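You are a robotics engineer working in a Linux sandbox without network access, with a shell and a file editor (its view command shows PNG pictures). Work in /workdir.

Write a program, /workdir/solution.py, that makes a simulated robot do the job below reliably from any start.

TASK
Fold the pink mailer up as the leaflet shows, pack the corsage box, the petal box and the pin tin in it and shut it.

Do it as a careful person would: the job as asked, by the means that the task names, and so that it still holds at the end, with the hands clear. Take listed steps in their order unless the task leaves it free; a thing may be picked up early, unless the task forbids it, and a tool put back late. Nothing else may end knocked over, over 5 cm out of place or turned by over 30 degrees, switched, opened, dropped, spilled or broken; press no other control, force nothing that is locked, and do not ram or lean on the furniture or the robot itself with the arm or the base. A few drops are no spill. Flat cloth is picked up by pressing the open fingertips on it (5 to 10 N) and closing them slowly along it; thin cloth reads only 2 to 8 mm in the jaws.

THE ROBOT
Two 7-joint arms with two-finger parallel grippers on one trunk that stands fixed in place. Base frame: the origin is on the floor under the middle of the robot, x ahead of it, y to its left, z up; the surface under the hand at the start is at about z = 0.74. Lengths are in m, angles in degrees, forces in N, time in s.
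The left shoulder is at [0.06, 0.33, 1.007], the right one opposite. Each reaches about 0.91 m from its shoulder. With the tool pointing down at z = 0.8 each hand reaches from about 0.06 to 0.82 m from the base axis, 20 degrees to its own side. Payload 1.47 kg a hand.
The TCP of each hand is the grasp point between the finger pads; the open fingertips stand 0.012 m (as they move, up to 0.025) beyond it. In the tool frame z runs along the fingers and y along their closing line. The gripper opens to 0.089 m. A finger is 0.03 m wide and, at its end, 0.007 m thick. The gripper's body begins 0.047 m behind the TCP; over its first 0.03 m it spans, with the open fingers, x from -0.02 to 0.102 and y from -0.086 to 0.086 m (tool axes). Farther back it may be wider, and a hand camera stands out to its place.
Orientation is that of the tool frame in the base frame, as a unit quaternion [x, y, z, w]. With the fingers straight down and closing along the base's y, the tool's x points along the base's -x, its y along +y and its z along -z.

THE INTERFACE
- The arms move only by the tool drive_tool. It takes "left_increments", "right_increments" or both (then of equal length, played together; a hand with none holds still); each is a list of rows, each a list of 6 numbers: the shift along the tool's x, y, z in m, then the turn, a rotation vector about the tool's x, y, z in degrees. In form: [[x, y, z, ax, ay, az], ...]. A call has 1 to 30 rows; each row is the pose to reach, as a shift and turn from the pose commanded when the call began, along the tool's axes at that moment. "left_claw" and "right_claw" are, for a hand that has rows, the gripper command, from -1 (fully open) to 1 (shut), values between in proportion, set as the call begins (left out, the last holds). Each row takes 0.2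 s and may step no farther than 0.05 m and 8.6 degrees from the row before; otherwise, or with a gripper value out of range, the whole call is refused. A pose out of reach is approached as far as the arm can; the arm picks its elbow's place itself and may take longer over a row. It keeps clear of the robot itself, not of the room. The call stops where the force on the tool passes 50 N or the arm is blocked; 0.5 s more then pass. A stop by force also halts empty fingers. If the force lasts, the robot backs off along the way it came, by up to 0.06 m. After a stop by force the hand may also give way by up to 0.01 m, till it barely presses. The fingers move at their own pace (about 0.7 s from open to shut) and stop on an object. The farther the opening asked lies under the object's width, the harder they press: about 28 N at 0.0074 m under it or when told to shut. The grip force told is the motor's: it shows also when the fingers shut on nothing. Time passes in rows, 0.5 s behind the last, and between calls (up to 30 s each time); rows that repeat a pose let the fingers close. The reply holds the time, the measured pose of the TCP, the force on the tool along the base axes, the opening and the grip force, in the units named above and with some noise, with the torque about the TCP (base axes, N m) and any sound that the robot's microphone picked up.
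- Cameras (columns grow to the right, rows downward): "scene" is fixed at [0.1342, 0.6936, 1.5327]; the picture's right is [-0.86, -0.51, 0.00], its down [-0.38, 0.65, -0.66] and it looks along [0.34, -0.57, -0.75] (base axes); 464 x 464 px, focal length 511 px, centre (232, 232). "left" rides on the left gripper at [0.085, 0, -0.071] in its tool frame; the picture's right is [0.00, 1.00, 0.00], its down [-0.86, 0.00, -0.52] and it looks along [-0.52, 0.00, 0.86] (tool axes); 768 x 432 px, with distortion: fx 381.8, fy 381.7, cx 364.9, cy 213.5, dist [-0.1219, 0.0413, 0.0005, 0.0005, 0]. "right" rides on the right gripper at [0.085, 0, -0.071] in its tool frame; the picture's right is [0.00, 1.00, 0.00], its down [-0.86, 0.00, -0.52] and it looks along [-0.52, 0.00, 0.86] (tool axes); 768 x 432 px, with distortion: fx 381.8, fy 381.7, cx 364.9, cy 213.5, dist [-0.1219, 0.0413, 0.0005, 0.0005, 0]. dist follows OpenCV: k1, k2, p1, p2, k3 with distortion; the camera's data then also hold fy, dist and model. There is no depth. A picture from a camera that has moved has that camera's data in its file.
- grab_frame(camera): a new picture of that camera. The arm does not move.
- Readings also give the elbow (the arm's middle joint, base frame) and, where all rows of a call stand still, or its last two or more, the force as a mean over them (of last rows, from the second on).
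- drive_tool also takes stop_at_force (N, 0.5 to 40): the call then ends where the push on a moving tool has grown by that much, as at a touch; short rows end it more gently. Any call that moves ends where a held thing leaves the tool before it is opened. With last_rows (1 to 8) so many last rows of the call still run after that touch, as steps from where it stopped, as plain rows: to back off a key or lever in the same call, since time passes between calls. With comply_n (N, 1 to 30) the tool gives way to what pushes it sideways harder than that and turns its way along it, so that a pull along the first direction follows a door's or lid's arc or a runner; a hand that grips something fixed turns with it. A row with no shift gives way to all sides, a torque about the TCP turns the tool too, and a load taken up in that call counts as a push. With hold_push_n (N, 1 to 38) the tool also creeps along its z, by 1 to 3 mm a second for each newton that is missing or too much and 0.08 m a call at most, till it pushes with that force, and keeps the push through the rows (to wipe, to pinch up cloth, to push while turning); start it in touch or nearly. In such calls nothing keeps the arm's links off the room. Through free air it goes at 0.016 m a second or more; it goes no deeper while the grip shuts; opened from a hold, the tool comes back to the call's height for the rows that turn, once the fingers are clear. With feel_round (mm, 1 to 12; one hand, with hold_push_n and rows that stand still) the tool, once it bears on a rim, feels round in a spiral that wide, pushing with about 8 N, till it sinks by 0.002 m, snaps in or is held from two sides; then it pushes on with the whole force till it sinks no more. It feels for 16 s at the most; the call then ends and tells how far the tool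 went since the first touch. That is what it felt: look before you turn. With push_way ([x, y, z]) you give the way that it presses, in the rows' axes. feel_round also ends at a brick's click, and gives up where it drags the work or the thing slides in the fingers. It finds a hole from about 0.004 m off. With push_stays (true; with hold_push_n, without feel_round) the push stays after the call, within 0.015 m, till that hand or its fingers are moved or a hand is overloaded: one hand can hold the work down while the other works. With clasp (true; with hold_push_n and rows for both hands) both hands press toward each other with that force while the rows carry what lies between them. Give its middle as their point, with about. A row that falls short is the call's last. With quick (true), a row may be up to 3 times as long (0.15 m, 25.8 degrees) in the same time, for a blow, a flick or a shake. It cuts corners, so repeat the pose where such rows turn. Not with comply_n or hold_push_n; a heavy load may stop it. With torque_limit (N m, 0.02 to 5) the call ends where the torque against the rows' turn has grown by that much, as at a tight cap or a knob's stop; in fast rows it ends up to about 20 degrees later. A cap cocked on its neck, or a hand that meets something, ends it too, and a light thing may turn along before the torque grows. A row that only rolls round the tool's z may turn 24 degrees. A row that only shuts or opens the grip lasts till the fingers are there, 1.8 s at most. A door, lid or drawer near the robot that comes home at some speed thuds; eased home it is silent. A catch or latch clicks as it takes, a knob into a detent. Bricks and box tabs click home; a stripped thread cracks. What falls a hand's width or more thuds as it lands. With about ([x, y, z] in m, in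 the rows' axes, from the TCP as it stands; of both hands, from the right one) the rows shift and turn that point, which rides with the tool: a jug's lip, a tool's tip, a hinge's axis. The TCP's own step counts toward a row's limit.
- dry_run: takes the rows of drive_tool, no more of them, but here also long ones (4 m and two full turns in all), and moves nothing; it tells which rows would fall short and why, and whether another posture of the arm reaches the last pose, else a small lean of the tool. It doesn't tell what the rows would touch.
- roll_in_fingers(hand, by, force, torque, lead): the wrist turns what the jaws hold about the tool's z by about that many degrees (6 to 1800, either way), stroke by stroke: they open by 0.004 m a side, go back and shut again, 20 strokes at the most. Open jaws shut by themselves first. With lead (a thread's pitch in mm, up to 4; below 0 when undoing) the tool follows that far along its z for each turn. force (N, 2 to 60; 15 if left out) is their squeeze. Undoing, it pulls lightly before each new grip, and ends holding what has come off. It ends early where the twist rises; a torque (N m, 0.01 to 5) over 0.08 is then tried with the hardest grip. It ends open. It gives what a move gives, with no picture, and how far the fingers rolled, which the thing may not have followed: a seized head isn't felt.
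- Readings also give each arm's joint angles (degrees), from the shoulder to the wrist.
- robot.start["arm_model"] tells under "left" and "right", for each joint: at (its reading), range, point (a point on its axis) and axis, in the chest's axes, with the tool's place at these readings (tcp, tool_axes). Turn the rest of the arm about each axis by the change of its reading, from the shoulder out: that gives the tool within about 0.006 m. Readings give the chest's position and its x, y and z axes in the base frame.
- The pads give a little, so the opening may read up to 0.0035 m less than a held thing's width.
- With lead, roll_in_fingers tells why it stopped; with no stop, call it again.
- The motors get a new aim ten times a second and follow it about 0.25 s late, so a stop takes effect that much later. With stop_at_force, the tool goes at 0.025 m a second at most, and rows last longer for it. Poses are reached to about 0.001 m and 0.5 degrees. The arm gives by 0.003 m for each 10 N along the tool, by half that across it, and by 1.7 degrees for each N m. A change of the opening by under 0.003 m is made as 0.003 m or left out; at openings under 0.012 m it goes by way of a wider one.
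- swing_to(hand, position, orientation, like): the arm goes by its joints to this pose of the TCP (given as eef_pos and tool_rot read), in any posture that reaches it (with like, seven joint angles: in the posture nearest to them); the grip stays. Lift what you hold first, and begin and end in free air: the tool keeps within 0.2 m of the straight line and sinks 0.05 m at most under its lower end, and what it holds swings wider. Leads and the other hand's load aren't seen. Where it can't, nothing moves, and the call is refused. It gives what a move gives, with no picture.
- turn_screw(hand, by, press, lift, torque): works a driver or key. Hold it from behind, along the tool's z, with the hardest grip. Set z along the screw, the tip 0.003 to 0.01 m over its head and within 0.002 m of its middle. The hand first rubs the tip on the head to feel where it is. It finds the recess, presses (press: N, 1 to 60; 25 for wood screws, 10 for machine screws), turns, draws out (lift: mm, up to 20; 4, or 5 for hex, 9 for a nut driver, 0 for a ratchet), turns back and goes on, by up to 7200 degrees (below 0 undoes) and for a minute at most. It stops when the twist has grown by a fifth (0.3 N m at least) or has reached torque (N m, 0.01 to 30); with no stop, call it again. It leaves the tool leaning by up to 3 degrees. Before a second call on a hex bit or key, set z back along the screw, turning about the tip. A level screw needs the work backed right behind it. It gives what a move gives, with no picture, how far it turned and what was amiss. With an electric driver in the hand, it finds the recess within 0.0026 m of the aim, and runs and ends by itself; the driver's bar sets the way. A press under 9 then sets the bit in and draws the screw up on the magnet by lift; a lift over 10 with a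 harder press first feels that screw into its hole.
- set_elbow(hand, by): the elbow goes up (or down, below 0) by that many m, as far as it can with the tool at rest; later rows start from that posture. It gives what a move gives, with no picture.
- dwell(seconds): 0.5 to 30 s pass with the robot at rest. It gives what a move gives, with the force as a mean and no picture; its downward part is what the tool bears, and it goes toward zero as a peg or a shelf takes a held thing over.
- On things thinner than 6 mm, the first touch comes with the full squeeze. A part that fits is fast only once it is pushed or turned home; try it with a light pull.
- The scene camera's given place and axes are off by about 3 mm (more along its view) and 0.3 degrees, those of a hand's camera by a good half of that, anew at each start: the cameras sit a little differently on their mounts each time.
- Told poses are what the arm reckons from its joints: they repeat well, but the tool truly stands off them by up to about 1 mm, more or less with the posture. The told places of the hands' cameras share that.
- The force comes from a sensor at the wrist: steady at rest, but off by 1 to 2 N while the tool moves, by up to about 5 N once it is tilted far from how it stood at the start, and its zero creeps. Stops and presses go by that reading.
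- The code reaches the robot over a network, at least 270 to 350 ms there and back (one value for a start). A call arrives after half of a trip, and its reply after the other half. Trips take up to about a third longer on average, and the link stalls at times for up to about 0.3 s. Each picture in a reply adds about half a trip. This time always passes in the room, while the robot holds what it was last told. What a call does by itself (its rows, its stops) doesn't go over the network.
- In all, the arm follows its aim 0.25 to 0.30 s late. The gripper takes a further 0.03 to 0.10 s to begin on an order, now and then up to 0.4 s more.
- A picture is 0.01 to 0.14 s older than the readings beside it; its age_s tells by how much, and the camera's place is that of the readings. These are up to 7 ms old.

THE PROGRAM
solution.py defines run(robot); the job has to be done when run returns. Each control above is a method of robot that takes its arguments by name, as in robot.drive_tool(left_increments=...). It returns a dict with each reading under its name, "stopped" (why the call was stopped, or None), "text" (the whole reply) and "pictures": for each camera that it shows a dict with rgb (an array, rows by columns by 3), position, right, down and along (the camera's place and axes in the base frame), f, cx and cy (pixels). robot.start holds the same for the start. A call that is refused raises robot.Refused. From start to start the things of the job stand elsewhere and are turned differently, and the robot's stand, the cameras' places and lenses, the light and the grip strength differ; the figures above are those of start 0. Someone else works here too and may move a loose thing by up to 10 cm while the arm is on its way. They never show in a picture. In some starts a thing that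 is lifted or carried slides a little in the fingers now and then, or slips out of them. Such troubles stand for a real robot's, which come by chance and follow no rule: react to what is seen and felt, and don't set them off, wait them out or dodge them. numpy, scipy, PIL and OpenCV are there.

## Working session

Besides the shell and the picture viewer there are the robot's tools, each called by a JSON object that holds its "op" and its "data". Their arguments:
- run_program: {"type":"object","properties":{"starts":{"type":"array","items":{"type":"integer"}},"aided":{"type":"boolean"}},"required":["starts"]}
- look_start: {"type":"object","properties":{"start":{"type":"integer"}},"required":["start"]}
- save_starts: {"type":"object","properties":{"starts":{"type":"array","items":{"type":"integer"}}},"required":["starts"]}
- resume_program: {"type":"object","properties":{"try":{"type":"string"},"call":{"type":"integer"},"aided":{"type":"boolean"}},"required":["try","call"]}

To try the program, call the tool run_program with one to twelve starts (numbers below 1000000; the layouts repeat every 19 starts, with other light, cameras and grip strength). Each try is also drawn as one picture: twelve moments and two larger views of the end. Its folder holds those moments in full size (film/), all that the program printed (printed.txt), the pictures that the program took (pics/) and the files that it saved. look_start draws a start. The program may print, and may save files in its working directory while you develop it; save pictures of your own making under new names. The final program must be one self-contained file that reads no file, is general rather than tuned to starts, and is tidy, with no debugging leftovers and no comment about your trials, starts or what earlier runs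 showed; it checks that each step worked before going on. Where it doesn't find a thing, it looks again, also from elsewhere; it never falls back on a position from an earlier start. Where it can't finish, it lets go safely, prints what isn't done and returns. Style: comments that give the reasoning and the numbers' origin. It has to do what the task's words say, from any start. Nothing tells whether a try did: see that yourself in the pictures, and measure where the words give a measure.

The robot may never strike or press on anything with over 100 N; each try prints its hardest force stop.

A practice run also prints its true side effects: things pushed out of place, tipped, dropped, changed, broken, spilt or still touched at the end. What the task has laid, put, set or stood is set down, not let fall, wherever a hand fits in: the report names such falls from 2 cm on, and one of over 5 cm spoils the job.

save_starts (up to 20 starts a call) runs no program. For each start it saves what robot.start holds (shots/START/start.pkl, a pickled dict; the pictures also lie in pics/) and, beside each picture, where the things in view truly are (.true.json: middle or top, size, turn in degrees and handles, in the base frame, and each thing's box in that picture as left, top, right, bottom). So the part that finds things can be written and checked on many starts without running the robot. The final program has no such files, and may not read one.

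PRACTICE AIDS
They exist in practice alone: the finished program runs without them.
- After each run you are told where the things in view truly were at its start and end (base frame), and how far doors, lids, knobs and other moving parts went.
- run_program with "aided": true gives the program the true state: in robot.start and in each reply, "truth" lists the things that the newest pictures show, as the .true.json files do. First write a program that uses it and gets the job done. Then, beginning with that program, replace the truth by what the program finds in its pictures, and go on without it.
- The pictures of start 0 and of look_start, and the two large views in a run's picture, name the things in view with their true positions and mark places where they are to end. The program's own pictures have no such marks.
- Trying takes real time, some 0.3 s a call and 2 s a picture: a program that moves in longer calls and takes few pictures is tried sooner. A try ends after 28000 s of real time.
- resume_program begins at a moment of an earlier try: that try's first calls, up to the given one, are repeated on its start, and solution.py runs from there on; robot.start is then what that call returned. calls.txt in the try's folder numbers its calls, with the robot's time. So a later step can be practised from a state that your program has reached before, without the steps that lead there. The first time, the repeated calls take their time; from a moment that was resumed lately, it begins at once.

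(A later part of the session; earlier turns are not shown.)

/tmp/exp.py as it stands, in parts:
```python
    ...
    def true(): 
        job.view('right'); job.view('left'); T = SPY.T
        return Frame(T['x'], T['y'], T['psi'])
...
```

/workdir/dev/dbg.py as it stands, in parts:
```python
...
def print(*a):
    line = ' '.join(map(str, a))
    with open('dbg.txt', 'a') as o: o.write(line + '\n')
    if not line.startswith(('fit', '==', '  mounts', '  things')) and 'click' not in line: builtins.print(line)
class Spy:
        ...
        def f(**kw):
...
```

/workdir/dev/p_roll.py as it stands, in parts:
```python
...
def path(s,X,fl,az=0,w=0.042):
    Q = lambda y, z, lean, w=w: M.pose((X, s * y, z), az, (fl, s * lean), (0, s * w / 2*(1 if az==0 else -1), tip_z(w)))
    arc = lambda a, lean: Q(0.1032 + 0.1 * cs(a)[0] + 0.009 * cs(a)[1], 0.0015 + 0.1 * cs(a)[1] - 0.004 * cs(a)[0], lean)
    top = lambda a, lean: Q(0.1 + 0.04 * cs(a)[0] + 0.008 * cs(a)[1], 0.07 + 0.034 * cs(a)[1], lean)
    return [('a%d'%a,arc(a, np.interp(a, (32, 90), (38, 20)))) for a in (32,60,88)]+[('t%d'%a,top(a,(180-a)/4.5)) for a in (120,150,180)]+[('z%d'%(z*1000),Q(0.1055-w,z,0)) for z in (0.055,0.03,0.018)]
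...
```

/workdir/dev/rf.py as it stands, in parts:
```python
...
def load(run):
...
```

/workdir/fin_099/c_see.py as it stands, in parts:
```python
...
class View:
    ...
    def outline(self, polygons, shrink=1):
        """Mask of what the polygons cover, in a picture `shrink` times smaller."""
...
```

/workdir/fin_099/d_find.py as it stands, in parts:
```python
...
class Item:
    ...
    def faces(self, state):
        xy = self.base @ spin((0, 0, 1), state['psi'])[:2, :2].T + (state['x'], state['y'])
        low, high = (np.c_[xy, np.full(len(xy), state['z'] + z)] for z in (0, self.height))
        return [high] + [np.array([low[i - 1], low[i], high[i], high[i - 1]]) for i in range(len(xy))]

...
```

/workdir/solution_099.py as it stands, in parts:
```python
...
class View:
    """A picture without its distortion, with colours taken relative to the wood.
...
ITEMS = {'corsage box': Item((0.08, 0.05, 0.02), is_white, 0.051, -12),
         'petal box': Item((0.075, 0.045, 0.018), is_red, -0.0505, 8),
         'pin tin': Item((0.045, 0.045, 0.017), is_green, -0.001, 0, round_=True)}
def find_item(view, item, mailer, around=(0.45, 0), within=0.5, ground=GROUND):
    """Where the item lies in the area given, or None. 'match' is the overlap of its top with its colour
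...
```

View /workdir/runs/099_start147/film.png

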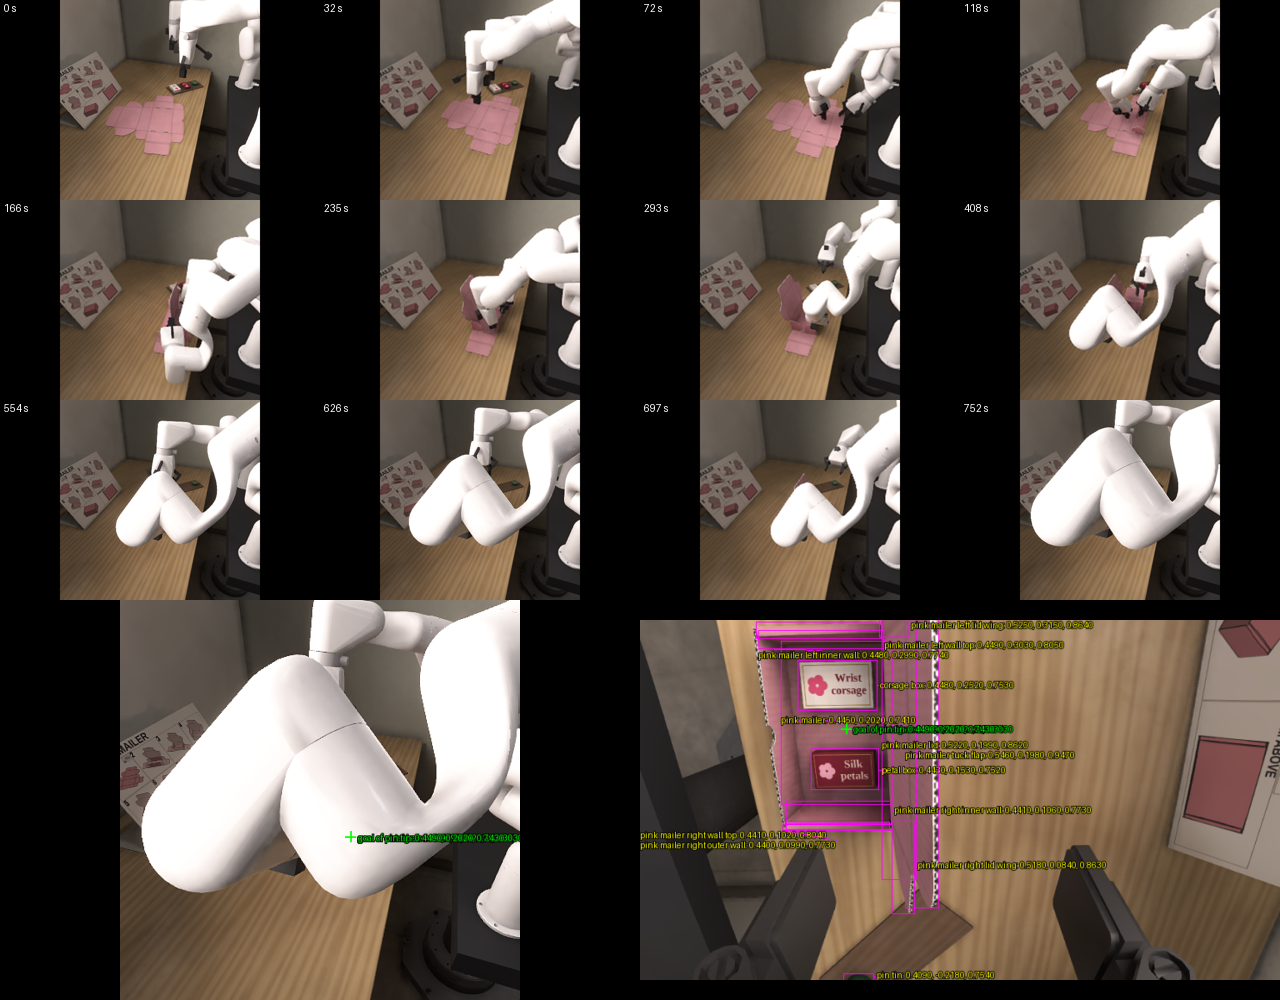

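```bash
cd /workdir; sed -n 80,104p dev/dbg.py | cut -c1-260; grep -n "def note_things" -A28 fin/*.py | cut -c1-170 | sed 's/^fin\/[a-z_]*.py.//'; grep -n "def find_item" -A48 fin/d_find.py | cut -c1-170; python mk.py resume=100_start147:250:pack_things stop=fold_lid_parts
```

```text
                self.robot.grab_frame(camera='left'); print('== DROPPED', name, SPY.T.get(name) and np.round(Frame(SPY.T['x'], SPY.T['y'], SPY.T['psi']).local(V(*SPY.T[name][:3])) * 1000), SPY.T.get(name, [0] * 5)[3:])
                raise Slip('dropped for the test')
            return _go(self, s, *poses, **k)
        Job.go = go
    return stage
import sys
_run = run
def run(robot):
    global SPY
    SPY = Spy(robot)
    try:
        if RESUME:
            job = Job(SPY); d = pickle.loads(RESUME[1]); SPY.n = RESUME[0]
            az = d.pop('az'); e = d.pop('edge'); st = d.pop('station', (0.44, 0.2, 0)); job.station = st and Frame(*st); vars(job).update(d); job.locked |= {k for k in PANELS if all(job.tabs.values()) and k not in ('floor', 'lid', 'flap', 'L wing', 'R wing')};
            for f in job.things.values(): f.setdefault('z', GROUND)
            for s in HAND: job.aim[s].az = az[s]; job.sync(s)
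            try:
                for st in RESUME[2]: (dropper(st.split('_')[1], float(st.split('_')[2])) if st.startswith('drop_') else globals()[st])(job)
                print('done')
            except (GiveUp, Hitch) as e: print('Stopped', e)
        else: _run(SPY)
    finally: pickle.dump(LOG, open('log.pkl', 'wb'))
5:def note_things(job, views):
6-    for name, item in ITEMS.items():
7-        found = [f for f in (find_item(v, item, job.state) for v in views) if f and f['whole'] and f['match'] > 0.78]
8-        if found:
9-            job.things[name] = max(found, key=lambda f: f['match'] + 0.1 * f['near'])
10-
11-
12-def over_blank(job, shift=(0, 0, 0)):
13-    """Both cameras above the blank, as far as the arms reach, looking back over its front half at the table's edge."""
14-    def above(s):
15-        p = V(min(job.box.o[0] + 0.07, 0.6), job.box.o[1] + 0.12 * s, TABLE + 0.22) + shift
16-        return [Pose(p - V(*cs(heading_from(s, p)), 0) * max(0, beyond_reach(s, p) + 0.03), 0)]
17-
18-    job.both(above(1), above(-1), openings={1: 0, -1: 0})
19-
20-
21-def survey(job):
22-    """Finds the things, the blank and the table's edge."""
23-    views = [job.view(camera, job.robot.start) for camera in job.mounts]
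24-    job.swing(-1, Pose((0.42, -0.24, TABLE + 0.27), 0))
25-    job.swing(1, Pose((0.45, 0.32, TABLE + 0.27), 0))
26-    note_things(job, views)
27-    for x, y in ((0.6, -0.2), (0.45, -0.3), (0.6, -0.05)):
28-        if len(job.things) == len(ITEMS):
29-            break
30-        job.go(-1, Pose((x, y, TABLE + 0.3), 0))
31-        note_things(job, [job.view('right'), job.view('scene')])
32-    if len(job.things) < len(ITEMS):
33-        raise GiveUp('not found: ' + ', '.join(set(ITEMS) - set(job.things)))
123:def find_item(view, item, mailer, around=(0.45, 0), within=0.5, ground=GROUND):
124-    """Where the item lies in the area given, or None. 'match' is the overlap of its top with its colour
125-    patch, 'whole' whether most of that is in sight, and 'near' whether the camera is within 0.5 m.
126-    The mailer's walls are left out, since their shade is reddish and their cut edges are white."""
127-    free = view.free > 0
128-    if mailer:
129-        free &= cv2.dilate(view.outline(faces(mailer)[2:]), np.ones((9, 9), np.uint8)) == 0
130-    _, labels, stats, middles = cv2.connectedComponentsWithStats(item.mask(view, free))
131-    found = []
132-    for k in np.flatnonzero(stats[1:, cv2.CC_STAT_AREA] > 40) + 1:
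133-        p = view.on_plane(middles[k], ground + item.height)[0]
134-        if not 0.15 < p[0] < 0.8 or np.linalg.norm(p[:2] - around) > within or view.project(p)[1] < 0.03:
135-            continue
136-        patch = np.zeros(labels.shape, np.uint8)
137-        cv2.fillConvexPoly(patch, cv2.convexHull(cv2.findNonZero((labels == k).astype(np.uint8))), 1)
138-        patch, state = (patch > 0) & free, {'x': p[0], 'y': p[1], 'z': ground, 'psi': 0}
139-        if not 0.3 < patch.sum() / (view.outline(item.faces(state)).sum() + 1) < 2:
140-            continue
141-
142-        def match(s):
143-            """Its sides take on the colour of what they face, so they count neither way."""
144-            top, body = (view.outline(item.faces(s)[:n]) > 0 for n in (1, None))
145-            return np.count_nonzero(top & patch) / (np.count_nonzero(top & free | patch & ~body) + 1)
146-
147-        steps = {'x': 0.004, 'y': 0.004}
148-        if not item.round:
149-            state = max(({**state, 'psi': a} for a in range(0, 180, 15)), key=match)
150-            steps['psi'] = 6
151-        state, overlap = climb(match, state, steps, 3)
152-        if overlap > 0.7:
153-            top = item.faces(state)[0]
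154-            whole = view.inside(view.project(top)[0]).all() and free[view.outline([top]) > 0].mean() > 0.7
155-            found.append({**state, 'match': overlap, 'whole': whole, 'near': view.project(p)[1] < 0.5})
156-    return max(found, key=lambda f: f['match'] + 0.2 * f['whole'], default=None)
2007 lines
```

{"op": "resume_program", "data": {"try": "099_start147", "call": 248, "aided": true}}

```text
start 147: the program ran to its end; ended at 562 s after 32 calls; force stops 0; side effects: none; picture: runs/101_start147/film.png
truly, at the start (base frame, m): pink mailer middle [0.524, 0.228, 0.741], turned -78.0 degrees; corsage box middle [0.531, -0.099, 0.756], turned -46.0 degrees; pink mailer inside top [0.528, 0.229, 0.743], turned -78.0 degrees; petal box middle [0.47, -0.159, 0.755], turned -46.0 degrees; pin tin middle [0.409, -0.218, 0.754], turned -46.0 degrees; pink mailer front wall middle [0.434, 0.208, 0.741], turned to 0.0 degrees (shut 90.0, open 0.0); order board middle [0.47, -0.159, 0.743], turned -46.0 degrees; pink mailer right front ear middle [0.462, 0.084, 0.741], turned to -0.0 degrees (shut 90.0, open 0.0); pink mailer left front ear middle [0.407, 0.333, 0.741], turned to -0.0 degrees (shut 90.0, open 0.0); pink mailer right outer wall middle [0.553, 0.096, 0.741], turned to 0.0 degrees (shut 90.0, open 0.0); pink mailer right wall top middle [0.56, 0.062, 0.741], turned to 0.0 degrees (shut 90.0, open 0.0); pink mailer left outer wall middle [0.495, 0.36, 0.741], turned to 0.0 degrees (shut 90.0, open 0.0); pink mailer back wall middle [0.615, 0.248, 0.741], turned to -0.0 degrees (shut 90.0, open 0.0); pink mailer right inner wall middle [0.568, 0.028, 0.741], turned to 0.0 degrees (shut 90.0, open 0.0); pink mailer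 left wall top middle [0.488, 0.394, 0.741], turned to 0.0 degrees (shut 90.0, open 0.0); pink mailer right back ear middle [0.641, 0.123, 0.741], turned to 0.0 degrees (shut 90.0, open 0.0)
truly, at the end (base frame, m): pink mailer middle [0.444, 0.2, 0.741], turned -90.0 degrees; corsage box middle [0.446, 0.25, 0.753], turned -1.0 degrees; pink mailer inside top [0.448, 0.2, 0.743], turned -90.0 degrees; petal box middle [0.445, 0.151, 0.752], turned 0.0 degrees; pin tin middle [0.435, 0.202, 0.751], turned -46.0 degrees; pink mailer lid middle [0.519, 0.2, 0.863], turned to -10.3 degrees (shut 90.0, open 0.0); pink mailer tuck flap middle [0.536, 0.2, 0.949], turned to 0.0 degrees (shut 90.0, open 0.0); pink mailer front wall middle [0.383, 0.201, 0.773], turned to 89.4 degrees (shut 90.0, open 0.0); pink mailer left wall top middle [0.445, 0.3, 0.805], turned to 89.5 degrees (shut 90.0, open 0.0); pink mailer right wall top middle [0.444, 0.1, 0.804], turned to 92.8 degrees (shut 90.0, open 0.0); pink mailer left lid wing middle [0.517, 0.315, 0.865], turned to 6.5 degrees (shut 90.0, open 0.0); pink mailer right lid wing middle [0.518, 0.084, 0.864], turned to 0.1 degrees (shut 90.0, open 0.0); pink mailer back wall middle [0.507, 0.2, 0.773], turned to 88.9 degrees (shut 90.0, open 0.0); pink mailer left inner wall middle [0.445, 0.297, 0.774], turned to 89.8 degrees (shut 90.0, open 0.0); pink mailer left front ear middle [0.411, 0.301, 0.772], turned to 89.5 degrees (shut 90.0, open 0.0); pink mailer right inner wall middle [0.444, 0.104, 0.773], turned to 86.5 degrees (shut 90.0, open 0.0)
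truly, parts that move: pink mailer front wall turns from 90 (shut) to 0 (open) degrees: 0 at the start, 0 to 161.2 on the way, 89.4 at the end; pink mailer right front ear turns from 90 (shut) to 0 (open) degrees: -0 at the start, -78.4 to 165 on the way, 89.5 at the end; pink mailer left front ear turns from 90 (shut) to 0 (open) degrees: -0 at the start, -78.4 to 163.4 on the way, 89.5 at the end; pink mailer right outer wall turns from 90 (shut) to 0 (open) degrees: 0 at the start, 0 to 90.4 on the way, 89.6 at the end; pink mailer right wall top turns from 90 (shut) to 0 (open) degrees: 0 at the start, 0 to 99.1 on the way, 92.8 at the end; pink mailer left outer wall turns from 90 (shut) to 0 (open) degrees: 0 at the start, 0 to 90.4 on the way, 89.6 at the end; pink mailer back wall turns from 90 (shut) to 0 (open) degrees: -0 at the start, -0.2 to 161.4 on the way, 88.9 at the end; pink mailer right inner wall turns from 90 (shut) to 0 (open) degrees: 0 at the start, 0 to 106.8 on the way, 86.5 at the end
done
```

```bash
cd /workdir; ls runs/099_start147/pics | grep png | awk -F_ '$1>=228 && $1<=285' | tr '\n' ' '; sed -n 95,122p fin/d_find.py; cat /tmp/mont.py | head -30; sed -n '/^class View/,/def project/p' fin/c_see.py
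```

```text
239_left.png 240_right.png 246_left.png 247_right.png 268_left.png 269_right.png 276_right.png 283_left.png         return cv2.morphologyEx(found, cv2.MORPH_CLOSE, np.ones((5, 5), np.uint8))


def is_white(a, b, light):
    return (a < -0.06) & (a + b > 0.02) & (light > -0.5)


def is_red(a, b, light):
    """Dark red lies at a = 0.7. Its gold border and its sheen, at 0.4, are taken in from there."""
    reddish = (a > 0.31) & (light > -2.2)
    labels = cv2.connectedComponents(reddish.astype(np.uint8))[1]
    return np.isin(labels, labels[reddish & (a > 0.55)])


def is_green(a, b, light):
    """The tin is glossy, and pales to (-0.26, 0.2) where it mirrors the lamp."""
    return (a < -0.14) & (a + b < 0.02) & (light > -2.2)


# In the order of packing. They lie side by side within 0.077 m of the middle,
# since the lid's wings come down beside them. The outer two go in with the wrist
# leaning toward the middle, which keeps the knuckles off the side walls.
# The first goes to the far end, so that the second is not carried over it.
ITEMS = {'corsage box': Item((0.08, 0.05, 0.02), is_white, 0.051, -12),
         'petal box': Item((0.075, 0.045, 0.018), is_red, -0.0505, 8),
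         'pin tin': Item((0.045, 0.045, 0.017), is_green, -0.001, 0, round_=True)}


import sys,glob,json,os,numpy as np
from PIL import Image,ImageDraw
run=sys.argv[1]; ds=sorted(glob.glob(f'runs/{run}_start*'))
W,H=384,216; im=Image.new('RGB',(W*4,H*((2*len(ds)+3)//4)))
for i,d in enumerate(ds):
    c=[]
    for f in sorted(glob.glob(d+'/pics/*_right.json'),key=lambda f:int(os.path.basename(f).split('_')[0])):
        j=json.load(open(f)); p=j['position']
        if p[1]>0.15 and 0.95<p[2]<1.0 and j['along'][2]<-0.8: c.append(f)
    a=Image.open(c[-1].replace('.json','.png')).resize((W,H))
    last=sorted(glob.glob(d+'/pics/*_right.png'),key=lambda f:int(os.path.basename(f).split('_')[0]))[-1]
    b=Image.open(last).resize((W,H))
    for k,x in enumerate((a,b)):
        ImageDraw.Draw(x).text((4,4),d[-3:],fill='yellow'); n=2*i+k; im.paste(x,(W*(n%4),H*(n//4)))
im.save('/tmp/m.png')
class View:
    """A picture without its distortion, with colours taken relative to the wood.
    `mount` corrects the camera's told place (m) and axes (degrees), in its own axes."""

    def __init__(self, picture, mount, wood=None, blocks=()):
        self.mount = mount
        self.f, self.c = V(picture['f'], picture.get('fy', picture['f'])), V(picture['cx'], picture['cy'])
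        self.rgb = np.ascontiguousarray(picture['rgb'])
        if picture.get('dist') is not None:
            K = np.array([[self.f[0], 0, self.c[0]], [0, self.f[1], self.c[1]], [0, 0, 1]])
            self.rgb = cv2.undistort(self.rgb, K, V(*picture['dist']))
        self.told_eye = V(*picture['position'])
        self.told_axes = np.array([picture[k] for k in ('right', 'down', 'along')], float).T
        self.size = V(*self.rgb.shape[1::-1])
        self.free = np.ones(self.rgb.shape[:2], np.float32)      # 0 where a gripper hides the view
        for points in blocks:
            uv, depth = self.project(points)
            if depth.min() > 0.02:
                cv2.fillConvexPoly(self.free, cv2.convexHull(np.round(uv).astype(np.int32)), 0)
        colours = chroma(self.rgb)
        self.wood_colour = self.table_colour(colours) if wood is None else wood
        self.a, self.b, self.light = (c - float(w) for c, w in zip(colours, self.wood_colour))
        self.pink, self.wood, self.card = self.materials()

    def materials(self):
        """How pink and how wooden each pixel is, and a score for its being of the mailer.
        Against the wood at (0, 0), pink lies at (0.12, 0.33) and white or grey at (-0.18, 0.28)."""
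        a, b = self.a, self.b
        pink = np.minimum.reduce([(b + 0.4 * a) / 0.34, (a + 0.17) / 0.28, (a + 0.64 * b) / 0.33])
        # The lamp's sheen on the wood adds white, and brightness with it.
        sheen = np.clip((0.28 * b - 0.18 * a) / 0.11, 0, np.clip(self.light + 0.1, 0, 0.5))
        wood = 1.6 - np.hypot(a + 0.18 * sheen, b - 0.28 * sheen) / 0.11
        # Where red is at the camera's limit, only b tells anything, and pink fades to white.
        full = cv2.GaussianBlur(self.rgb[..., 0], (0, 0), 0.7) > 245
        faded = np.where(full, np.maximum(pink, np.minimum((b - 0.14) / 0.24, 0.75)), pink)
        wood = np.where(full & (a < 0), (0.29 - b) / 0.08, wood)
        lit = np.clip((self.light + 2.1) / 0.4, 0, 1) * self.free
        pink, faded, wood = (np.clip(layer, 0, 1) * lit for layer in (pink, faded, wood))
        # The robot is white too, so white speaks for the mailer only where even the wood is at that limit.
        glaring = (full & (b < 0.2)).mean() > 0.02
        return faded, wood, (faded if glaring else pink) - 0.6 * wood - 0.25 * self.free

    def table_colour(self, colours):
        """The wood is the yellowest of the large patches on the table in front of the robot."""
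        x, y = np.meshgrid(np.linspace(0.33, 0.68, 60), np.linspace(-0.45, 0.6, 150))
        uv, depth = self.project(np.c_[x.ravel(), y.ravel(), np.full(x.size, TABLE)])
        u, v = np.round(uv[self.inside(uv) & (depth > 0.02)]).astype(int).T
        c = np.stack([layer[v, u] for layer in colours], 1)[self.free[v, u] > 0]
        middle = np.median(c[c[:, 1] <= np.percentile(c[:, 1], 20)], 0)
        for _ in range(3):
            middle = np.median(c[np.linalg.norm(c[:, :2] - middle[:2], axis=1) < 0.12], 0)
        return middle

    @property
    def eye(self):
        return self.told_eye + self.told_axes @ self.mount[:3]

    @property
    def axes(self):
        return self.told_axes @ spin(self.mount[3:], 1)

    def project(self, points):
```

```bash
cd /workdir; cat > solution.py <<'E'
import pickle
def run(robot):
    pickle.dump(robot.start, open('start.pkl', 'wb'))
    print(robot.start['pictures'].keys())
E
```

```text
(no output)
```

{"op": "resume_program", "data": {"try": "099_start147", "call": 263}}

```text
start 147: the program ran to its end; ended at 530 s after 0 calls; force stops 0; side effects: none; picture: runs/102_start147/film.png
truly, at the start (base frame, m): pink mailer middle [0.524, 0.228, 0.741], turned -78.0 degrees; corsage box middle [0.531, -0.099, 0.756], turned -46.0 degrees; pink mailer inside top [0.528, 0.229, 0.743], turned -78.0 degrees; petal box middle [0.47, -0.159, 0.755], turned -46.0 degrees; pin tin middle [0.409, -0.218, 0.754], turned -46.0 degrees; pink mailer front wall middle [0.434, 0.208, 0.741], turned to 0.0 degrees (shut 90.0, open 0.0); order board middle [0.47, -0.159, 0.743], turned -46.0 degrees; pink mailer right front ear middle [0.462, 0.084, 0.741], turned to -0.0 degrees (shut 90.0,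 open 0.0); pink mailer left front ear middle [0.407, 0.333, 0.741], turned to -0.0 degrees (shut 90.0, open 0.0); pink mailer right outer wall middle [0.553, 0.096, 0.741], turned to 0.0 degrees (shut 90.0, open 0.0); pink mailer right wall top middle [0.56, 0.062, 0.741], turned to 0.0 degrees (shut 90.0, open 0.0); pink mailer left outer wall middle [0.495, 0.36, 0.741], turned to 0.0 degrees (shut 90.0, open 0.0); pink mailer back wall middle [0.615, 0.248, 0.741], turned to -0.0 degrees (shut 90.0, open 0.0); pink mailer right inner wall middle [0.568, 0.028, 0.741], turned to 0.0 degrees (shut 90.0, open 0.0); pink mailer left wall top middle [0.488, 0.394, 0.741], turned to 0.0 degrees (shut 90.0, open 0.0); pink mailer right back ear middle [0.641, 0.123, 0.741], turned to 0.0 degrees (shut 90.0, open 0.0)
truly, at the end (base frame, m): pink mailer middle [0.442, 0.199, 0.741], turned -90.0 degrees; corsage box middle [0.443, 0.249, 0.753], turned 0.0 degrees; pink mailer inside top [0.446, 0.199, 0.743], turned -90.0 degrees; petal box middle [0.442, 0.151, 0.752], turned 0.0 degrees; pin tin middle [0.409, -0.218, 0.754], turned -46.0 degrees; pink mailer lid middle [0.513, 0.199, 0.864], turned to -8.0 degrees (shut 90.0, open 0.0); pink mailer tuck flap middle [0.526, 0.199, 0.951], turned to 0.0 degrees (shut 90.0, open 0.0); pink mailer front wall middle [0.38, 0.2, 0.773], turned to 89.9 degrees (shut 90.0, open 0.0); pink mailer left wall top middle [0.442, 0.3, 0.805], turned to 89.6 degrees (shut 90.0, open 0.0); pink mailer right wall top middle [0.441, 0.099, 0.804], turned to 92.9 degrees (shut 90.0, open 0.0); pink mailer left lid wing middle [0.511, 0.315, 0.865], turned to 6.5 degrees (shut 90.0, open 0.0); pink mailer right lid wing middle [0.513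, 0.084, 0.865], turned to 0.1 degrees (shut 90.0, open 0.0); pink mailer back wall middle [0.503, 0.199, 0.773], turned to 89.3 degrees (shut 90.0, open 0.0); pink mailer left inner wall middle [0.442, 0.296, 0.774], turned to 89.8 degrees (shut 90.0, open 0.0); pink mailer right inner wall middle [0.441, 0.103, 0.773], turned to 86.5 degrees (shut 90.0, open 0.0); pink mailer right front ear middle [0.407, 0.099, 0.772], turned to 89.5 degrees (shut 90.0, open 0.0)
truly, parts that move: pink mailer front wall turns from 90 (shut) to 0 (open) degrees: 0 at the start, 0 to 89.9 on the way, 89.9 at the end; pink mailer right front ear turns from 90 (shut) to 0 (open) degrees: -0 at the start, -0 to 89.5 on the way, 89.5 at the end; pink mailer left front ear turns from 90 (shut) to 0 (open) degrees: -0 at the start, -0 to -0 on the way, -0 at the end; pink mailer right outer wall turns from 90 (shut) to 0 (open) degrees: 0 at the start, 0 to 89.6 on the way, 89.6 at the end; pink mailer right wall top turns from 90 (shut) to 0 (open) degrees: 0 at the start, 0 to 92.9 on the way, 92.9 at the end; pink mailer left outer wall turns from 90 (shut) to 0 (open) degrees: 0 at the start, 0 to 89.6 on the way, 89.6 at the end; pink mailer back wall turns from 90 (shut) to 0 (open) degrees: -0 at the start, -0 to 89.3 on the way, 89.3 at the end; pink mailer right inner wall turns from 90 (shut) to 0 (open) degrees: 0 at the start, 0 to 86.5 on the way, 86.5 at the end
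dict_keys(['right'])
```

```bash
cd /workdir; cp solution_099.py solution.py; cat > /tmp/x.py <<'E'
import sys,pickle,json; sys.path.insert(0,'/workdir')
from solution_099 import *
from PIL import Image
L=pickle.load(open('runs/101_start147/log.pkl','rb')); d=pickle.loads(L['jobs'][max(k for k in L['jobs'] if k<280)])
print(d['things'])
def pic(f):
    j=json.load(open(f+'.json')); j['rgb']=np.array(Image.open(f+'.png').convert('RGB')); return j
s=pickle.load(open('runs/102_start147/start.pkl','rb'))
for p in (pic('runs/099_start147/pics/247_right'), s['pictures']['right']):
    v=View(p,d['mounts']['right'],d['woods']['right'])
    print({n:(f and {k:round(float(x),3) for k,x in f.items()}) for n,f in ((n,find_item(v,i,d['state'])) for n,i in ITEMS.items())})
Image.fromarray(np.vstack([pic('runs/099_start147/pics/247_right')['rgb'],s['pictures']['right']['rgb']])).save('/tmp/a.png')
E
python /tmp/x.py
```

```text
{'pin tin': {'x': np.float64(0.4041542268339609), 'y': np.float64(-0.2039675167613354), 'z': 0.7444999999999999, 'psi': 0, 'match': np.float64(0.94), 'whole': np.True_, 'near': np.False_}, 'corsage box': {'x': np.float64(0.4455425936747137), 'y': np.float64(0.24939528733927313), 'z': 0.7444999999999999, 'psi': 0, 'match': np.float64(0.9900941059930659), 'whole': np.True_, 'near': np.True_}, 'petal box': {'x': np.float64(0.44167470457056285), 'y': np.float64(0.15148081606214536), 'z': 0.7444999999999999, 'psi': 0, 'match': np.float64(0.9932046751834738), 'whole': np.True_, 'near': np.True_}}
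{'corsage box': {'x': 0.575, 'y': -0.033, 'z': 0.744, 'psi': 131.25, 'match': 0.76, 'whole': 0.0, 'near': 1.0}, 'petal box': None, 'pin tin': None}
{'corsage box': {'x': 0.445, 'y': 0.249, 'z': 0.744, 'psi': 0.0, 'match': 0.988, 'whole': 1.0, 'near': 1.0}, 'petal box': {'x': 0.441, 'y': 0.151, 'z': 0.744, 'psi': 0.0, 'match': 0.992, 'whole': 1.0, 'near': 1.0}, 'pin tin': None}
```

```bash
cd /workdir; ls runs/099_start147/pics | grep png | tr '\n' ' '; sed -n 1,75p fin/g_flat.py; cat fin/k_run.py
```

```text
000_left.png 000_right.png 000_scene.png 004_scene.png 005_right.png 006_left.png 008_left.png 010_right.png 012_left.png 013_right.png 022_left.png 023_right.png 029_left.png 030_right.png 031_left.png 032_right.png 035_left.png 036_right.png 039_left.png 040_right.png 060_left.png 061_right.png 081_left.png 082_right.png 086_left.png 087_right.png 120_left.png 121_right.png 123_left.png 124_right.png 134_left.png 135_right.png 157_left.png 158_right.png 164_left.png 165_right.png 184_left.png 185_right.png 194_left.png 195_right.png 200_left.png 201_right.png 214_left.png 215_right.png 221_left.png 222_right.png 239_left.png 240_right.png 246_left.png 247_right.png 268_left.png 269_right.png 276_right.png 283_left.png 289_right.png 290_left.png 293_right.png 300_left.png 306_right.png 307_left.png 311_left.png 312_right.png 325_scene.png 326_right.png 327_left.png 341_scene.png 342_right.png 343_left.png 346_left.png 347_right.png 351_left.png 352_right.png 365_scene.png 366_right.png 367_left.png 384_scene.png 385_right.png 386_left.png 397_scene.png 398_right.png 399_left.png 416_scene.png 417_right.png 418_left.png 423_left.png 424_right.png 428_left.png 429_right.png 438_left.png 439_right.png 452_scene.png 453_right.png 454_left.png 468_scene.png 469_right.png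 470_left.png 

# ---------------------------------------------------------------- the flat blank

def note_things(job, views):
    for name, item in ITEMS.items():
        found = [f for f in (find_item(v, item, job.state) for v in views) if f and f['whole'] and f['match'] > 0.78]
        if found:
            job.things[name] = max(found, key=lambda f: f['match'] + 0.1 * f['near'])


def over_blank(job, shift=(0, 0, 0)):
    """Both cameras above the blank, as far as the arms reach, looking back over its front half at the table's edge."""
    def above(s):
        p = V(min(job.box.o[0] + 0.07, 0.6), job.box.o[1] + 0.12 * s, TABLE + 0.22) + shift
        return [Pose(p - V(*cs(heading_from(s, p)), 0) * max(0, beyond_reach(s, p) + 0.03), 0)]

    job.both(above(1), above(-1), openings={1: 0, -1: 0})


def survey(job):
    """Finds the things, the blank and the table's edge."""
    views = [job.view(camera, job.robot.start) for camera in job.mounts]
    job.swing(-1, Pose((0.42, -0.24, TABLE + 0.27), 0))
    job.swing(1, Pose((0.45, 0.32, TABLE + 0.27), 0))
    note_things(job, views)
    for x, y in ((0.6, -0.2), (0.45, -0.3), (0.6, -0.05)):
        if len(job.things) == len(ITEMS):
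            break
        job.go(-1, Pose((x, y, TABLE + 0.3), 0))
        note_things(job, [job.view('right'), job.view('scene')])
    if len(job.things) < len(ITEMS):
        raise GiveUp('not found: ' + ', '.join(set(ITEMS) - set(job.things)))

    for shift in ((0, 0, 0), (-0.04, 0.03, 0.06), (0.03, -0.03, 0.1)):
        job.state = search_mailer([job.view(camera) for camera in job.mounts], {})
        over_blank(job, shift)
        views = [job.view(HAND[s]) for s in HAND]
        job.edge = table_edge(views, WORK_Y)
        if job.fit(views) and job.edge:
            return
    raise GiveUp("the blank or the table's edge was not found")


def slide_blank(job, goal):
    """Slides and turns the blank with a shut hand pressed on each side flap. Card grips the table about
    as well as the fingertips do, so it follows only 0.75 of their shift and half of their turn."""
    for _ in range(7):
        over_blank(job)
        M = job.look()
        if np.linalg.norm(M.o - goal.o) < 0.008 and abs(M.psi - goal.psi) < 3:
            return M
        shift, turn = goal.o - M.o, goal.psi - M.psi
        spots = {s: M.vec(*0.137 * cs(90 * s + np.clip(turn, -28, 28)), 0) for s in HAND}
        if abs(turn) > 15:                              # turned first, where the left arm has room
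            shift[0] = max(shift[0], 0.39 - M.o[0])
        if beyond_reach(-1, M.o + spots[-1]) > 0:       # the left hand draws it nearer by the front wall
            turn, spots = 0, {1: M.vec(-0.093, 0, 0)}
            job.go(-1, job.aim[-1].moved((-0.05, -0.2, 0)))
        part = 1 / max(1, abs(turn) / 27, np.linalg.norm(shift) / 0.13)     # at most what keeps the fingers on the flaps
        shift, turn = shift * part, turn * part

        def finger(s, k, z):
            """At part k of the stroke; it starts back by half of what it will slip."""
            p = M.pt(0, 0, z) + (k - 0.125) / 0.75 * shift + spin((0, 0, 1), (k - 0.25) / 0.5 * turn) @ spots[s]
            return Pose(p, 0, (lean[s], 0), TIP).up(0.015 * cs(lean[s])[1])

        # Pushing away from the shoulder, the folded left arm would dig in, so its finger trails like a brush.
        lean = {1: 0, -1: 0}
        lean[1] = 12 * (finger(1, 1, 0).p[0] > finger(1, 0, 0).p[0] + 0.01)

        job.play({s: job.line(job.aim[s], [finger(s, 0, z) for z in (0.08, 0.012, 0.008, 0.005, CARD)]) for s in spots})
        n = math.ceil(max(np.linalg.norm(finger(s, 1, 0).p - finger(s, 0, 0).p) for s in spots) / 0.006)
        job.play({s: [finger(s, k, CARD) for k in np.clip(np.arange(-3, n + 2) / n, 0, 1)] for s in spots}, hold_push_n=10)
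        for s in spots:


# ---------------------------------------------------------------- the job

WALLS_X = 0.48    # where the arms have the most room round the side walls
LID_X = 0.44      # nearer, so that the left arm reaches behind the upright lid
FLAP_IN = 70      # from this angle on, the steering finger can take the flap in
WING_IN = 78      # from this angle on, a wing's rounded edge guides it into the box


def move_box(job, s, *station):
    job.choose_station(*station)
    job.achieve('moving the box', lambda: job.box.gap(job.station) < 0.015, Job.drag, s)


def fold_walls(job):
    """The leaflet's steps 2 to 5."""
    deeper = iter(np.arange(0, 0.1, 0.0025))      # each new try bends a fold a little farther

    def front_up():
        return job.angle('front') > 33

    job.achieve('calibrating the cameras', lambda: job.calibrated, calibrate)
    job.achieve('lifting the front wall', front_up, lift_front)
    job.achieve('creasing the front wall', lambda: job.angle('front') > 81,
                lambda job: crease_front(job, 0.0215 - next(deeper)))
    deeper = iter(np.arange(0, 0.1, 0.004))
    job.achieve('folding the back wall', lambda: job.angle('back') > 80 and 70 < job.lid_angle < 97,
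                lambda job: fold_back(job, 0.073 - next(deeper)))
    for s, turn in ((1, 100), (-1, 0)):           # farther left, the box must turn for the left wrist to get round
        move_box(job, -s, WALLS_X, BLANK, turn)
        job.achieve('folding the %s ears' % HAND[s],
                    lambda: min(job.angle(ear_name(s, end)) for end in (1, -1)) >= EAR_IN, fold_ears, s)
    for s in (-1, 1):
        job.achieve('raising the %s side' % HAND[s], lambda: job.angle(SIDE[s] + ' outer') > 33, raise_side, s)
    for s in (1, -1):
        job.achieve('locking the %s wall' % HAND[s], lambda: job.tabs[s] >= 2, lock_side, s)


def lock_side(job, s):
    if not job.tabs[-s] and job.angle('back') < 86:
        square_back(job, s)
    roll_side(job, s)


def pack_things(job):
    move_box(job, 1, LID_X, BOX_ROOM)
    for name in [*ITEMS, *ITEMS]:         # twice, as setting one down may shift another
        job.achieve('packing the ' + name, lambda: is_packed(job, name), pack, name, tries=8)


def close_box(job):
    """The leaflet's steps 6 and 7."""
    job.achieve('folding the wings and the flap',
                lambda: min(job.angle('L wing'), job.angle('R wing')) >= WING_IN and job.angle('flap') >= FLAP_IN,
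                fold_lid_parts)
    job.achieve('shutting the lid', lambda: job.lid_angle > 177, shut_lid)


def run(robot):
    job = Job(robot)
    stages = [('finding the things', survey), ('folding the mailer', fold_walls),
              ('packing', pack_things), ('shutting the mailer', close_box)]
    for i, (_, stage) in enumerate(stages):
        try:
            stage(job)
        except (GiveUp, Hitch) as reason:
            print('Stopped: %s. Not done: %s.' % (reason, ', '.join(name for name, _ in stages[i:])))
            try:
                job.clear()
            except Hitch as hitch:
                print('The hands could not be raised: %s.' % hitch)
            return
    print('The mailer is folded, packed and shut.')
```

```bash
cd /workdir; cat > /tmp/x.py <<'E'
import sys,pickle,json; sys.path.insert(0,'/workdir')
from solution_099 import *
from PIL import Image, ImageDraw
def pic(f):
    j=json.load(open(f+'.json')); j['rgb']=np.array(Image.open(f+'.png').convert('RGB')); return j
for f in ('000_scene','000_left','000_right'):
    v=View(pic('runs/099_start147/pics/'+f),np.zeros(6))
    r={n:find_item(v,i,{}) for n,i in ITEMS.items()}
    print(f,{n[:3]:(f and [round(float(x),3) for k,x in f.items()]) for n,f in r.items()})
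im=Image.new('RGB',(1232,864)); im.paste(Image.open('runs/099_start147/pics/000_scene.png'),(0,0)); im.paste(Image.open('runs/099_start147/pics/000_left.png'),(464,0)); im.paste(Image.open('runs/099_start147/pics/000_right.png'),(464,432)); im.save('/tmp/a.png')
E
python /tmp/x.py; sed -n 1,12p runs/099_start147/calls.txt
```

```text
000_scene {'cor': [0.523, -0.088, 0.744, 135.0, 0.964, 1.0, 0.0], 'pet': [0.462, -0.141, 0.744, 132.0, 0.955, 1.0, 0.0], 'pin': [0.404, -0.204, 0.744, 0.0, 0.94, 1.0, 0.0]}
000_left {'cor': [0.532, -0.099, 0.744, 135.0, 0.981, 1.0, 1.0], 'pet': [0.471, -0.158, 0.744, 135.0, 0.996, 0.0, 1.0], 'pin': None}
000_right {'cor': [0.53, -0.098, 0.744, 134.25, 0.997, 0.0, 1.0], 'pet': None, 'pin': [0.543, -0.106, 0.744, 0.0, 0.749, 0.0, 1.0]}
1 3.9 s swing_to
2 8.1 s swing_to
3 8.5 s grab_frame
4 9.0 s grab_frame
5 9.5 s grab_frame
6 13.5 s drive_tool
7 13.8 s grab_frame
8 14.4 s grab_frame
9 16.6 s drive_tool
10 17.0 s grab_frame
11 17.5 s grab_frame
12 20.5 s drive_tool
```

View /tmp/a.png

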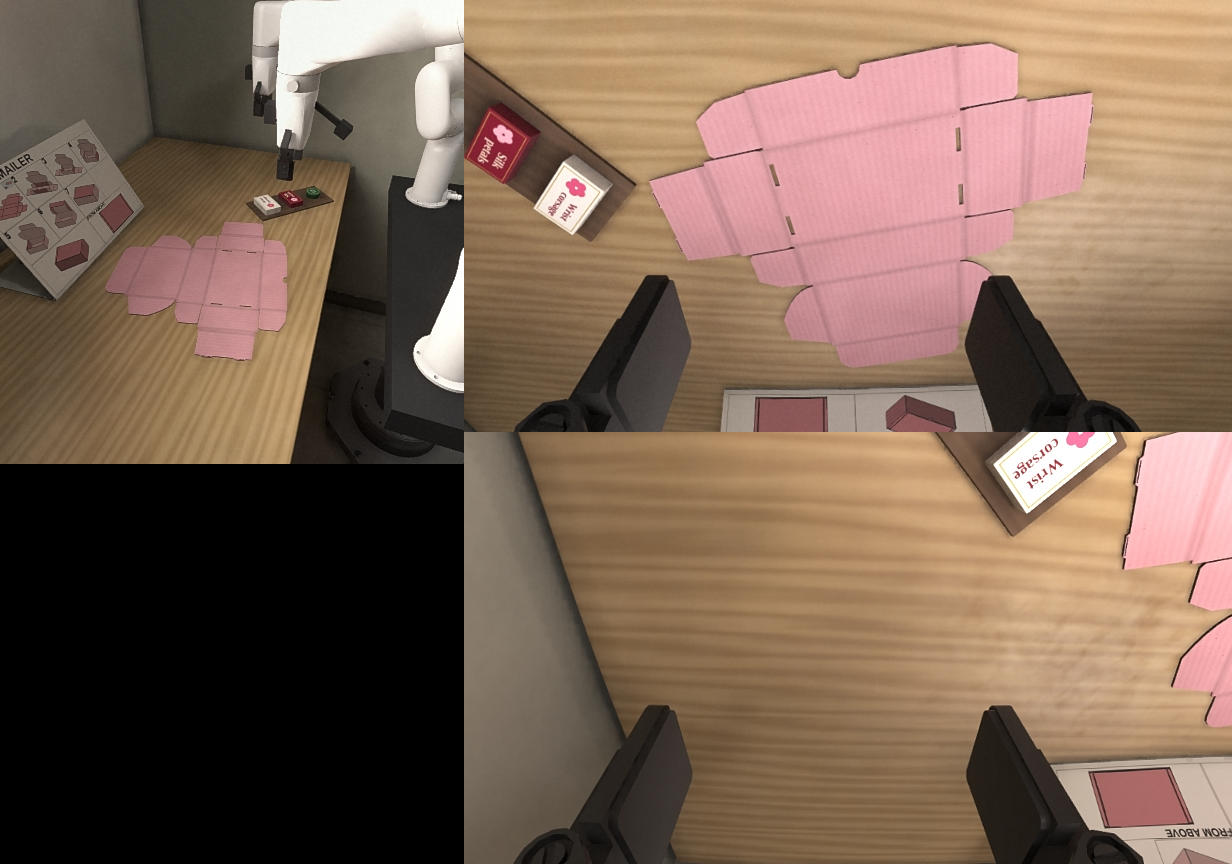

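```bash
cd /workdir; cat > /tmp/x.py <<'E'
import sys,pickle,json; sys.path.insert(0,'/workdir')
from solution_099 import *
from PIL import Image
L=pickle.load(open('runs/101_start147/log.pkl','rb')); d=pickle.loads(L['jobs'][max(k for k in L['jobs'] if k<280)])
def pic(f):
    j=json.load(open(f+'.json')); j['rgb']=np.array(Image.open(f+'.png').convert('RGB')); return j
ims=[]
for k in (276,289,293,306):
    p=pic('runs/099_start147/pics/%d_right'%k); ims.append(p['rgb'])
    v=View(p,d['mounts']['right'],d['woods']['right'])
    r={n:find_item(v,i,d['state']) for n,i in ITEMS.items()}
    print(k,np.round(p['position'],2),{n[:3]:(f and [round(float(x),3) for k,x in f.items()]) for n,f in r.items()})
Image.fromarray(np.vstack([np.hstack(ims[:2]),np.hstack(ims[2:])])).save('/tmp/a.png')
E
python /tmp/x.py
```

```text
276 [ 0.47 -0.04  0.97] {'cor': [0.531, -0.099, 0.744, 133.5, 0.963, 1.0, 1.0], 'pet': [0.468, -0.158, 0.744, 134.25, 0.969, 1.0, 1.0], 'pin': [0.407, -0.22, 0.744, 0.0, 0.95, 1.0, 1.0]}
289 [0.32 0.2  0.98] {'cor': [0.445, 0.249, 0.744, 0.0, 0.988, 1.0, 1.0], 'pet': None, 'pin': [0.508, 0.363, 0.744, 0.0, 0.858, 1.0, 1.0]}
293 [ 0.4  -0.08  0.97] {'cor': None, 'pet': [0.47, -0.159, 0.744, 135.0, 0.972, 1.0, 1.0], 'pin': [0.408, -0.219, 0.744, 0.0, 0.944, 1.0, 1.0]}
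306 [0.33 0.2  0.98] {'cor': [0.447, 0.249, 0.744, 0.0, 0.988, 1.0, 1.0], 'pet': [0.441, 0.151, 0.744, 0.0, 0.991, 1.0, 1.0], 'pin': None}
```

View /tmp/a.png

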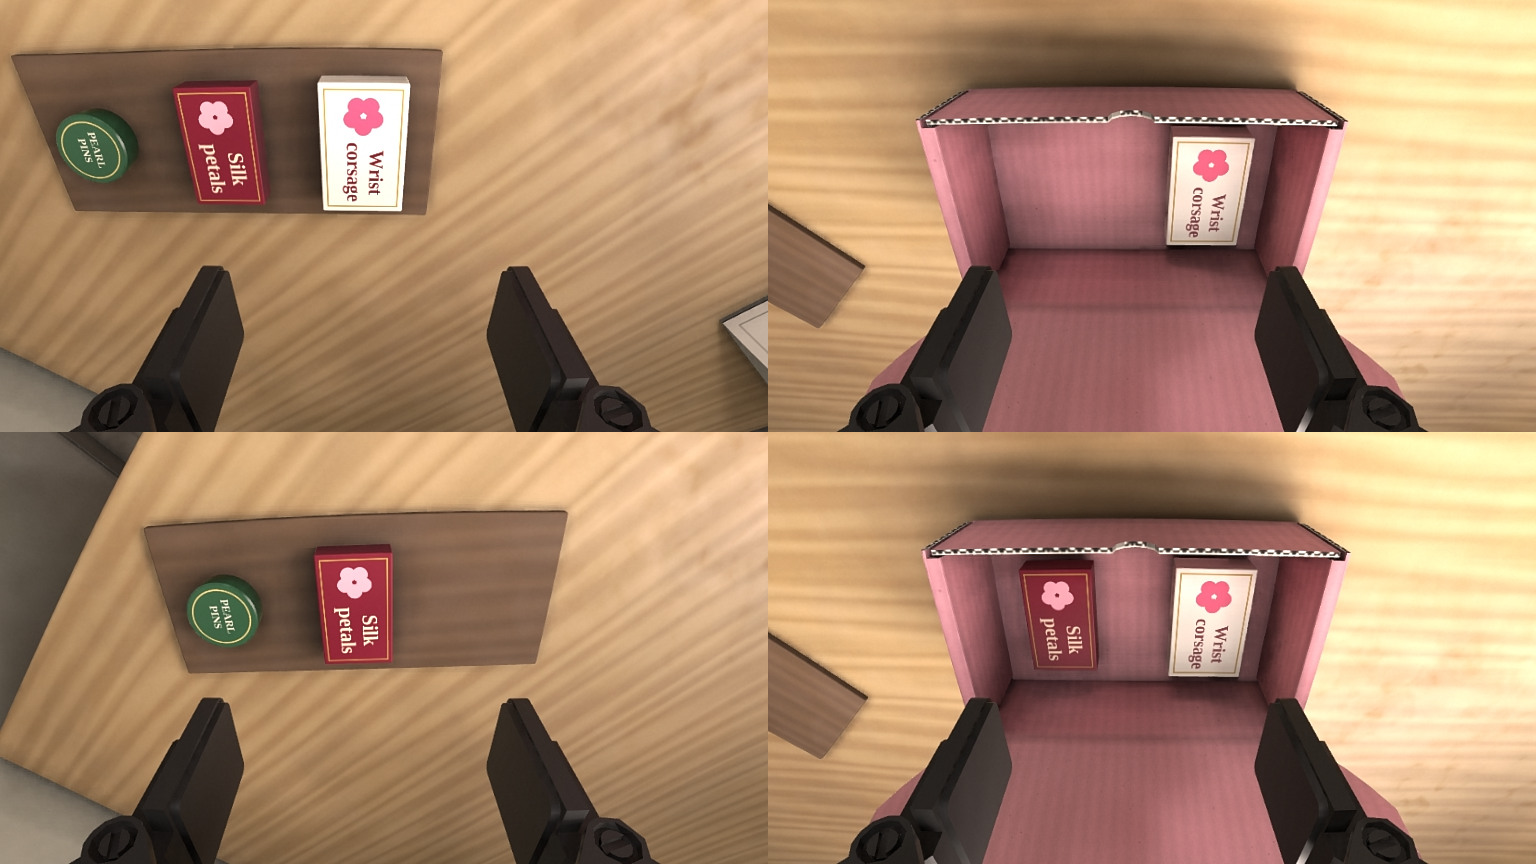

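```bash
cd /workdir; sed -n 76,96p fin/d_find.py; grep -n "def chroma" -A8 fin/c_see.py; ls shots | wc -l; cat > /tmp/y.py <<'E'
import sys,pickle,json,glob,os; sys.path.insert(0,'/workdir')
from solution_099 import *
from PIL import Image
from multiprocessing import Pool
def pic(f):
    j=json.load(open(f+'.json')); j['rgb']=np.array(Image.open(f+'.png').convert('RGB')); return j
def one(d):
    out=[]
    fs=sorted(glob.glob(d+'/pics/*_right.json'))
    fs=[f[:-5] for f in fs if not f.endswith('.true.json')]
    if not fs: return out
    wood=View(pic(fs[0]),np.zeros(6)).wood_colour
    for f in fs:
        j=json.load(open(f+'.json'))
        if j['along'][2]>-0.7 or int(os.path.basename(f).split('_')[0]) in range(15,240): continue
        v=View(pic(f),np.zeros(6),wood)
        r=find_item(v,ITEMS['pin tin'],{})
        if r and r['whole']:
            m=v.outline(ITEMS['pin tin'].faces(r)[:1])>0
            out.append((f[5:],round(r['x'],2),round(r['y'],2),round(r['match'],2),np.round(np.percentile(v.light[m],(10,50,90,98)),2).tolist(),int(np.median(v.rgb[...,0][m])),int(np.percentile(v.rgb[...,0][m],95))))
    return out
if __name__=='__main__':
    R=sum(Pool(8).map(one,sorted(glob.glob('runs/09[0-9]_start1[2-4]*')+glob.glob('runs/08[89]_start1[2-4]*'))),[])
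    R.sort(key=lambda r:-r[4][1]); print(len(R))
    for r in R[:14]: print(r)
E
timeout 550 python /tmp/y.py
```

```text
    """Something to pack: its size, its colour against the wood, and its place in the box."""

    def __init__(self, size, colour, y, lean, round_=False):
        (self.length, self.width, self.height), self.colour, self.y, self.lean = size, colour, y, lean
        self.round = round_
        if round_:
            self.base = np.array([cs(a) * self.width / 2 for a in range(0, 360, 20)])
        else:
            self.base = np.array([(1, 1), (1, -1), (-1, -1), (-1, 1)]) * V(self.length, self.width) / 2

    def faces(self, state):
        xy = self.base @ spin((0, 0, 1), state['psi'])[:2, :2].T + (state['x'], state['y'])
        low, high = (np.c_[xy, np.full(len(xy), state['z'] + z)] for z in (0, self.height))
        return [high] + [np.array([low[i - 1], low[i], high[i], high[i - 1]]) for i in range(len(xy))]

    def mask(self, view, free):
        """Its colour, with the print on it filled in."""
        found = self.colour(view.a * free, view.b * free, view.light).astype(np.uint8)
        found = cv2.morphologyEx(found, cv2.MORPH_OPEN, np.ones((2, 2), np.uint8))
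        return cv2.morphologyEx(found, cv2.MORPH_CLOSE, np.ones((5, 5), np.uint8))

5:def chroma(rgb):
6-    """log(r/g), log(b/g) and log brightness: shade leaves the first two alone,
7-    and a colour cast only adds a constant to them."""
8-    L = np.log(cv2.GaussianBlur(rgb.astype(np.float32), (0, 0), 0.7) + 4)
9-    return L[..., 0] - L[..., 1], L[..., 2] - L[..., 1], L.mean(-1)
10-
11-
12-def gripper_parts(pose, opening):
13-    """Corner points of the two fingers and of the body, a little enlarged."""
19
264
('089_start132/pics/005_right', np.float64(0.34), np.float64(-0.13), np.float64(0.93), [0.11, 0.57, 0.85, 0.97], 161, 241)
('099_start147/pics/289_right', np.float64(0.51), np.float64(0.36), np.float64(0.84), [0.45, 0.48, 0.5, 0.51], 255, 255)
('099_start139/pics/000_right', np.float64(0.45), np.float64(-0.06), np.float64(0.97), [-0.18, 0.32, 0.64, 0.76], 152, 236)
('088_start127/pics/289_right', np.float64(0.39), np.float64(-0.09), np.float64(0.97), [-0.04, 0.26, 0.53, 0.63], 137, 200)
('088_start123/pics/278_right', np.float64(0.44), np.float64(-0.13), np.float64(0.96), [-0.06, 0.25, 0.52, 0.62], 149, 217)
('099_start145/pics/302_right', np.float64(0.36), np.float64(-0.22), np.float64(0.94), [-0.12, 0.25, 0.61, 0.7], 136, 226)
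('099_start140/pics/324_right', np.float64(0.44), np.float64(0.2), np.float64(0.98), [-0.2, 0.21, 0.37, 0.44], 145, 188)
('088_start127/pics/005_right', np.float64(0.39), np.float64(-0.09), np.float64(0.96), [-0.05, 0.2, 0.43, 0.52], 126, 179)
('088_start125/pics/330_right', np.float64(0.44), np.float64(0.21), np.float64(0.92), [-0.09, 0.18, 0.45, 0.6], 152, 229)
('089_start133/pics/325_right', np.float64(0.43), np.float64(0.2), np.float64(0.98), [-0.22, 0.12, 0.27, 0.35], 118, 151)
('099_start140/pics/359_right', np.float64(0.44), np.float64(0.2), np.float64(0.97), [-0.38, 0.1, 0.25, 0.35], 129, 174)
('099_start144/pics/332_right', np.float64(0.44), np.float64(0.21), np.float64(0.95), [-0.22, 0.09, 0.34, 0.45], 94, 136)
('088_start124/pics/330_right', np.float64(0.43), np.float64(0.2), np.float64(0.99), [-0.6, 0.08, 0.39, 0.52], 97, 161)
('089_start137/pics/000_right', np.float64(0.52), np.float64(-0.13), np.float64(0.98), [-0.15, 0.07, 0.28, 0.35], 146, 205)
```

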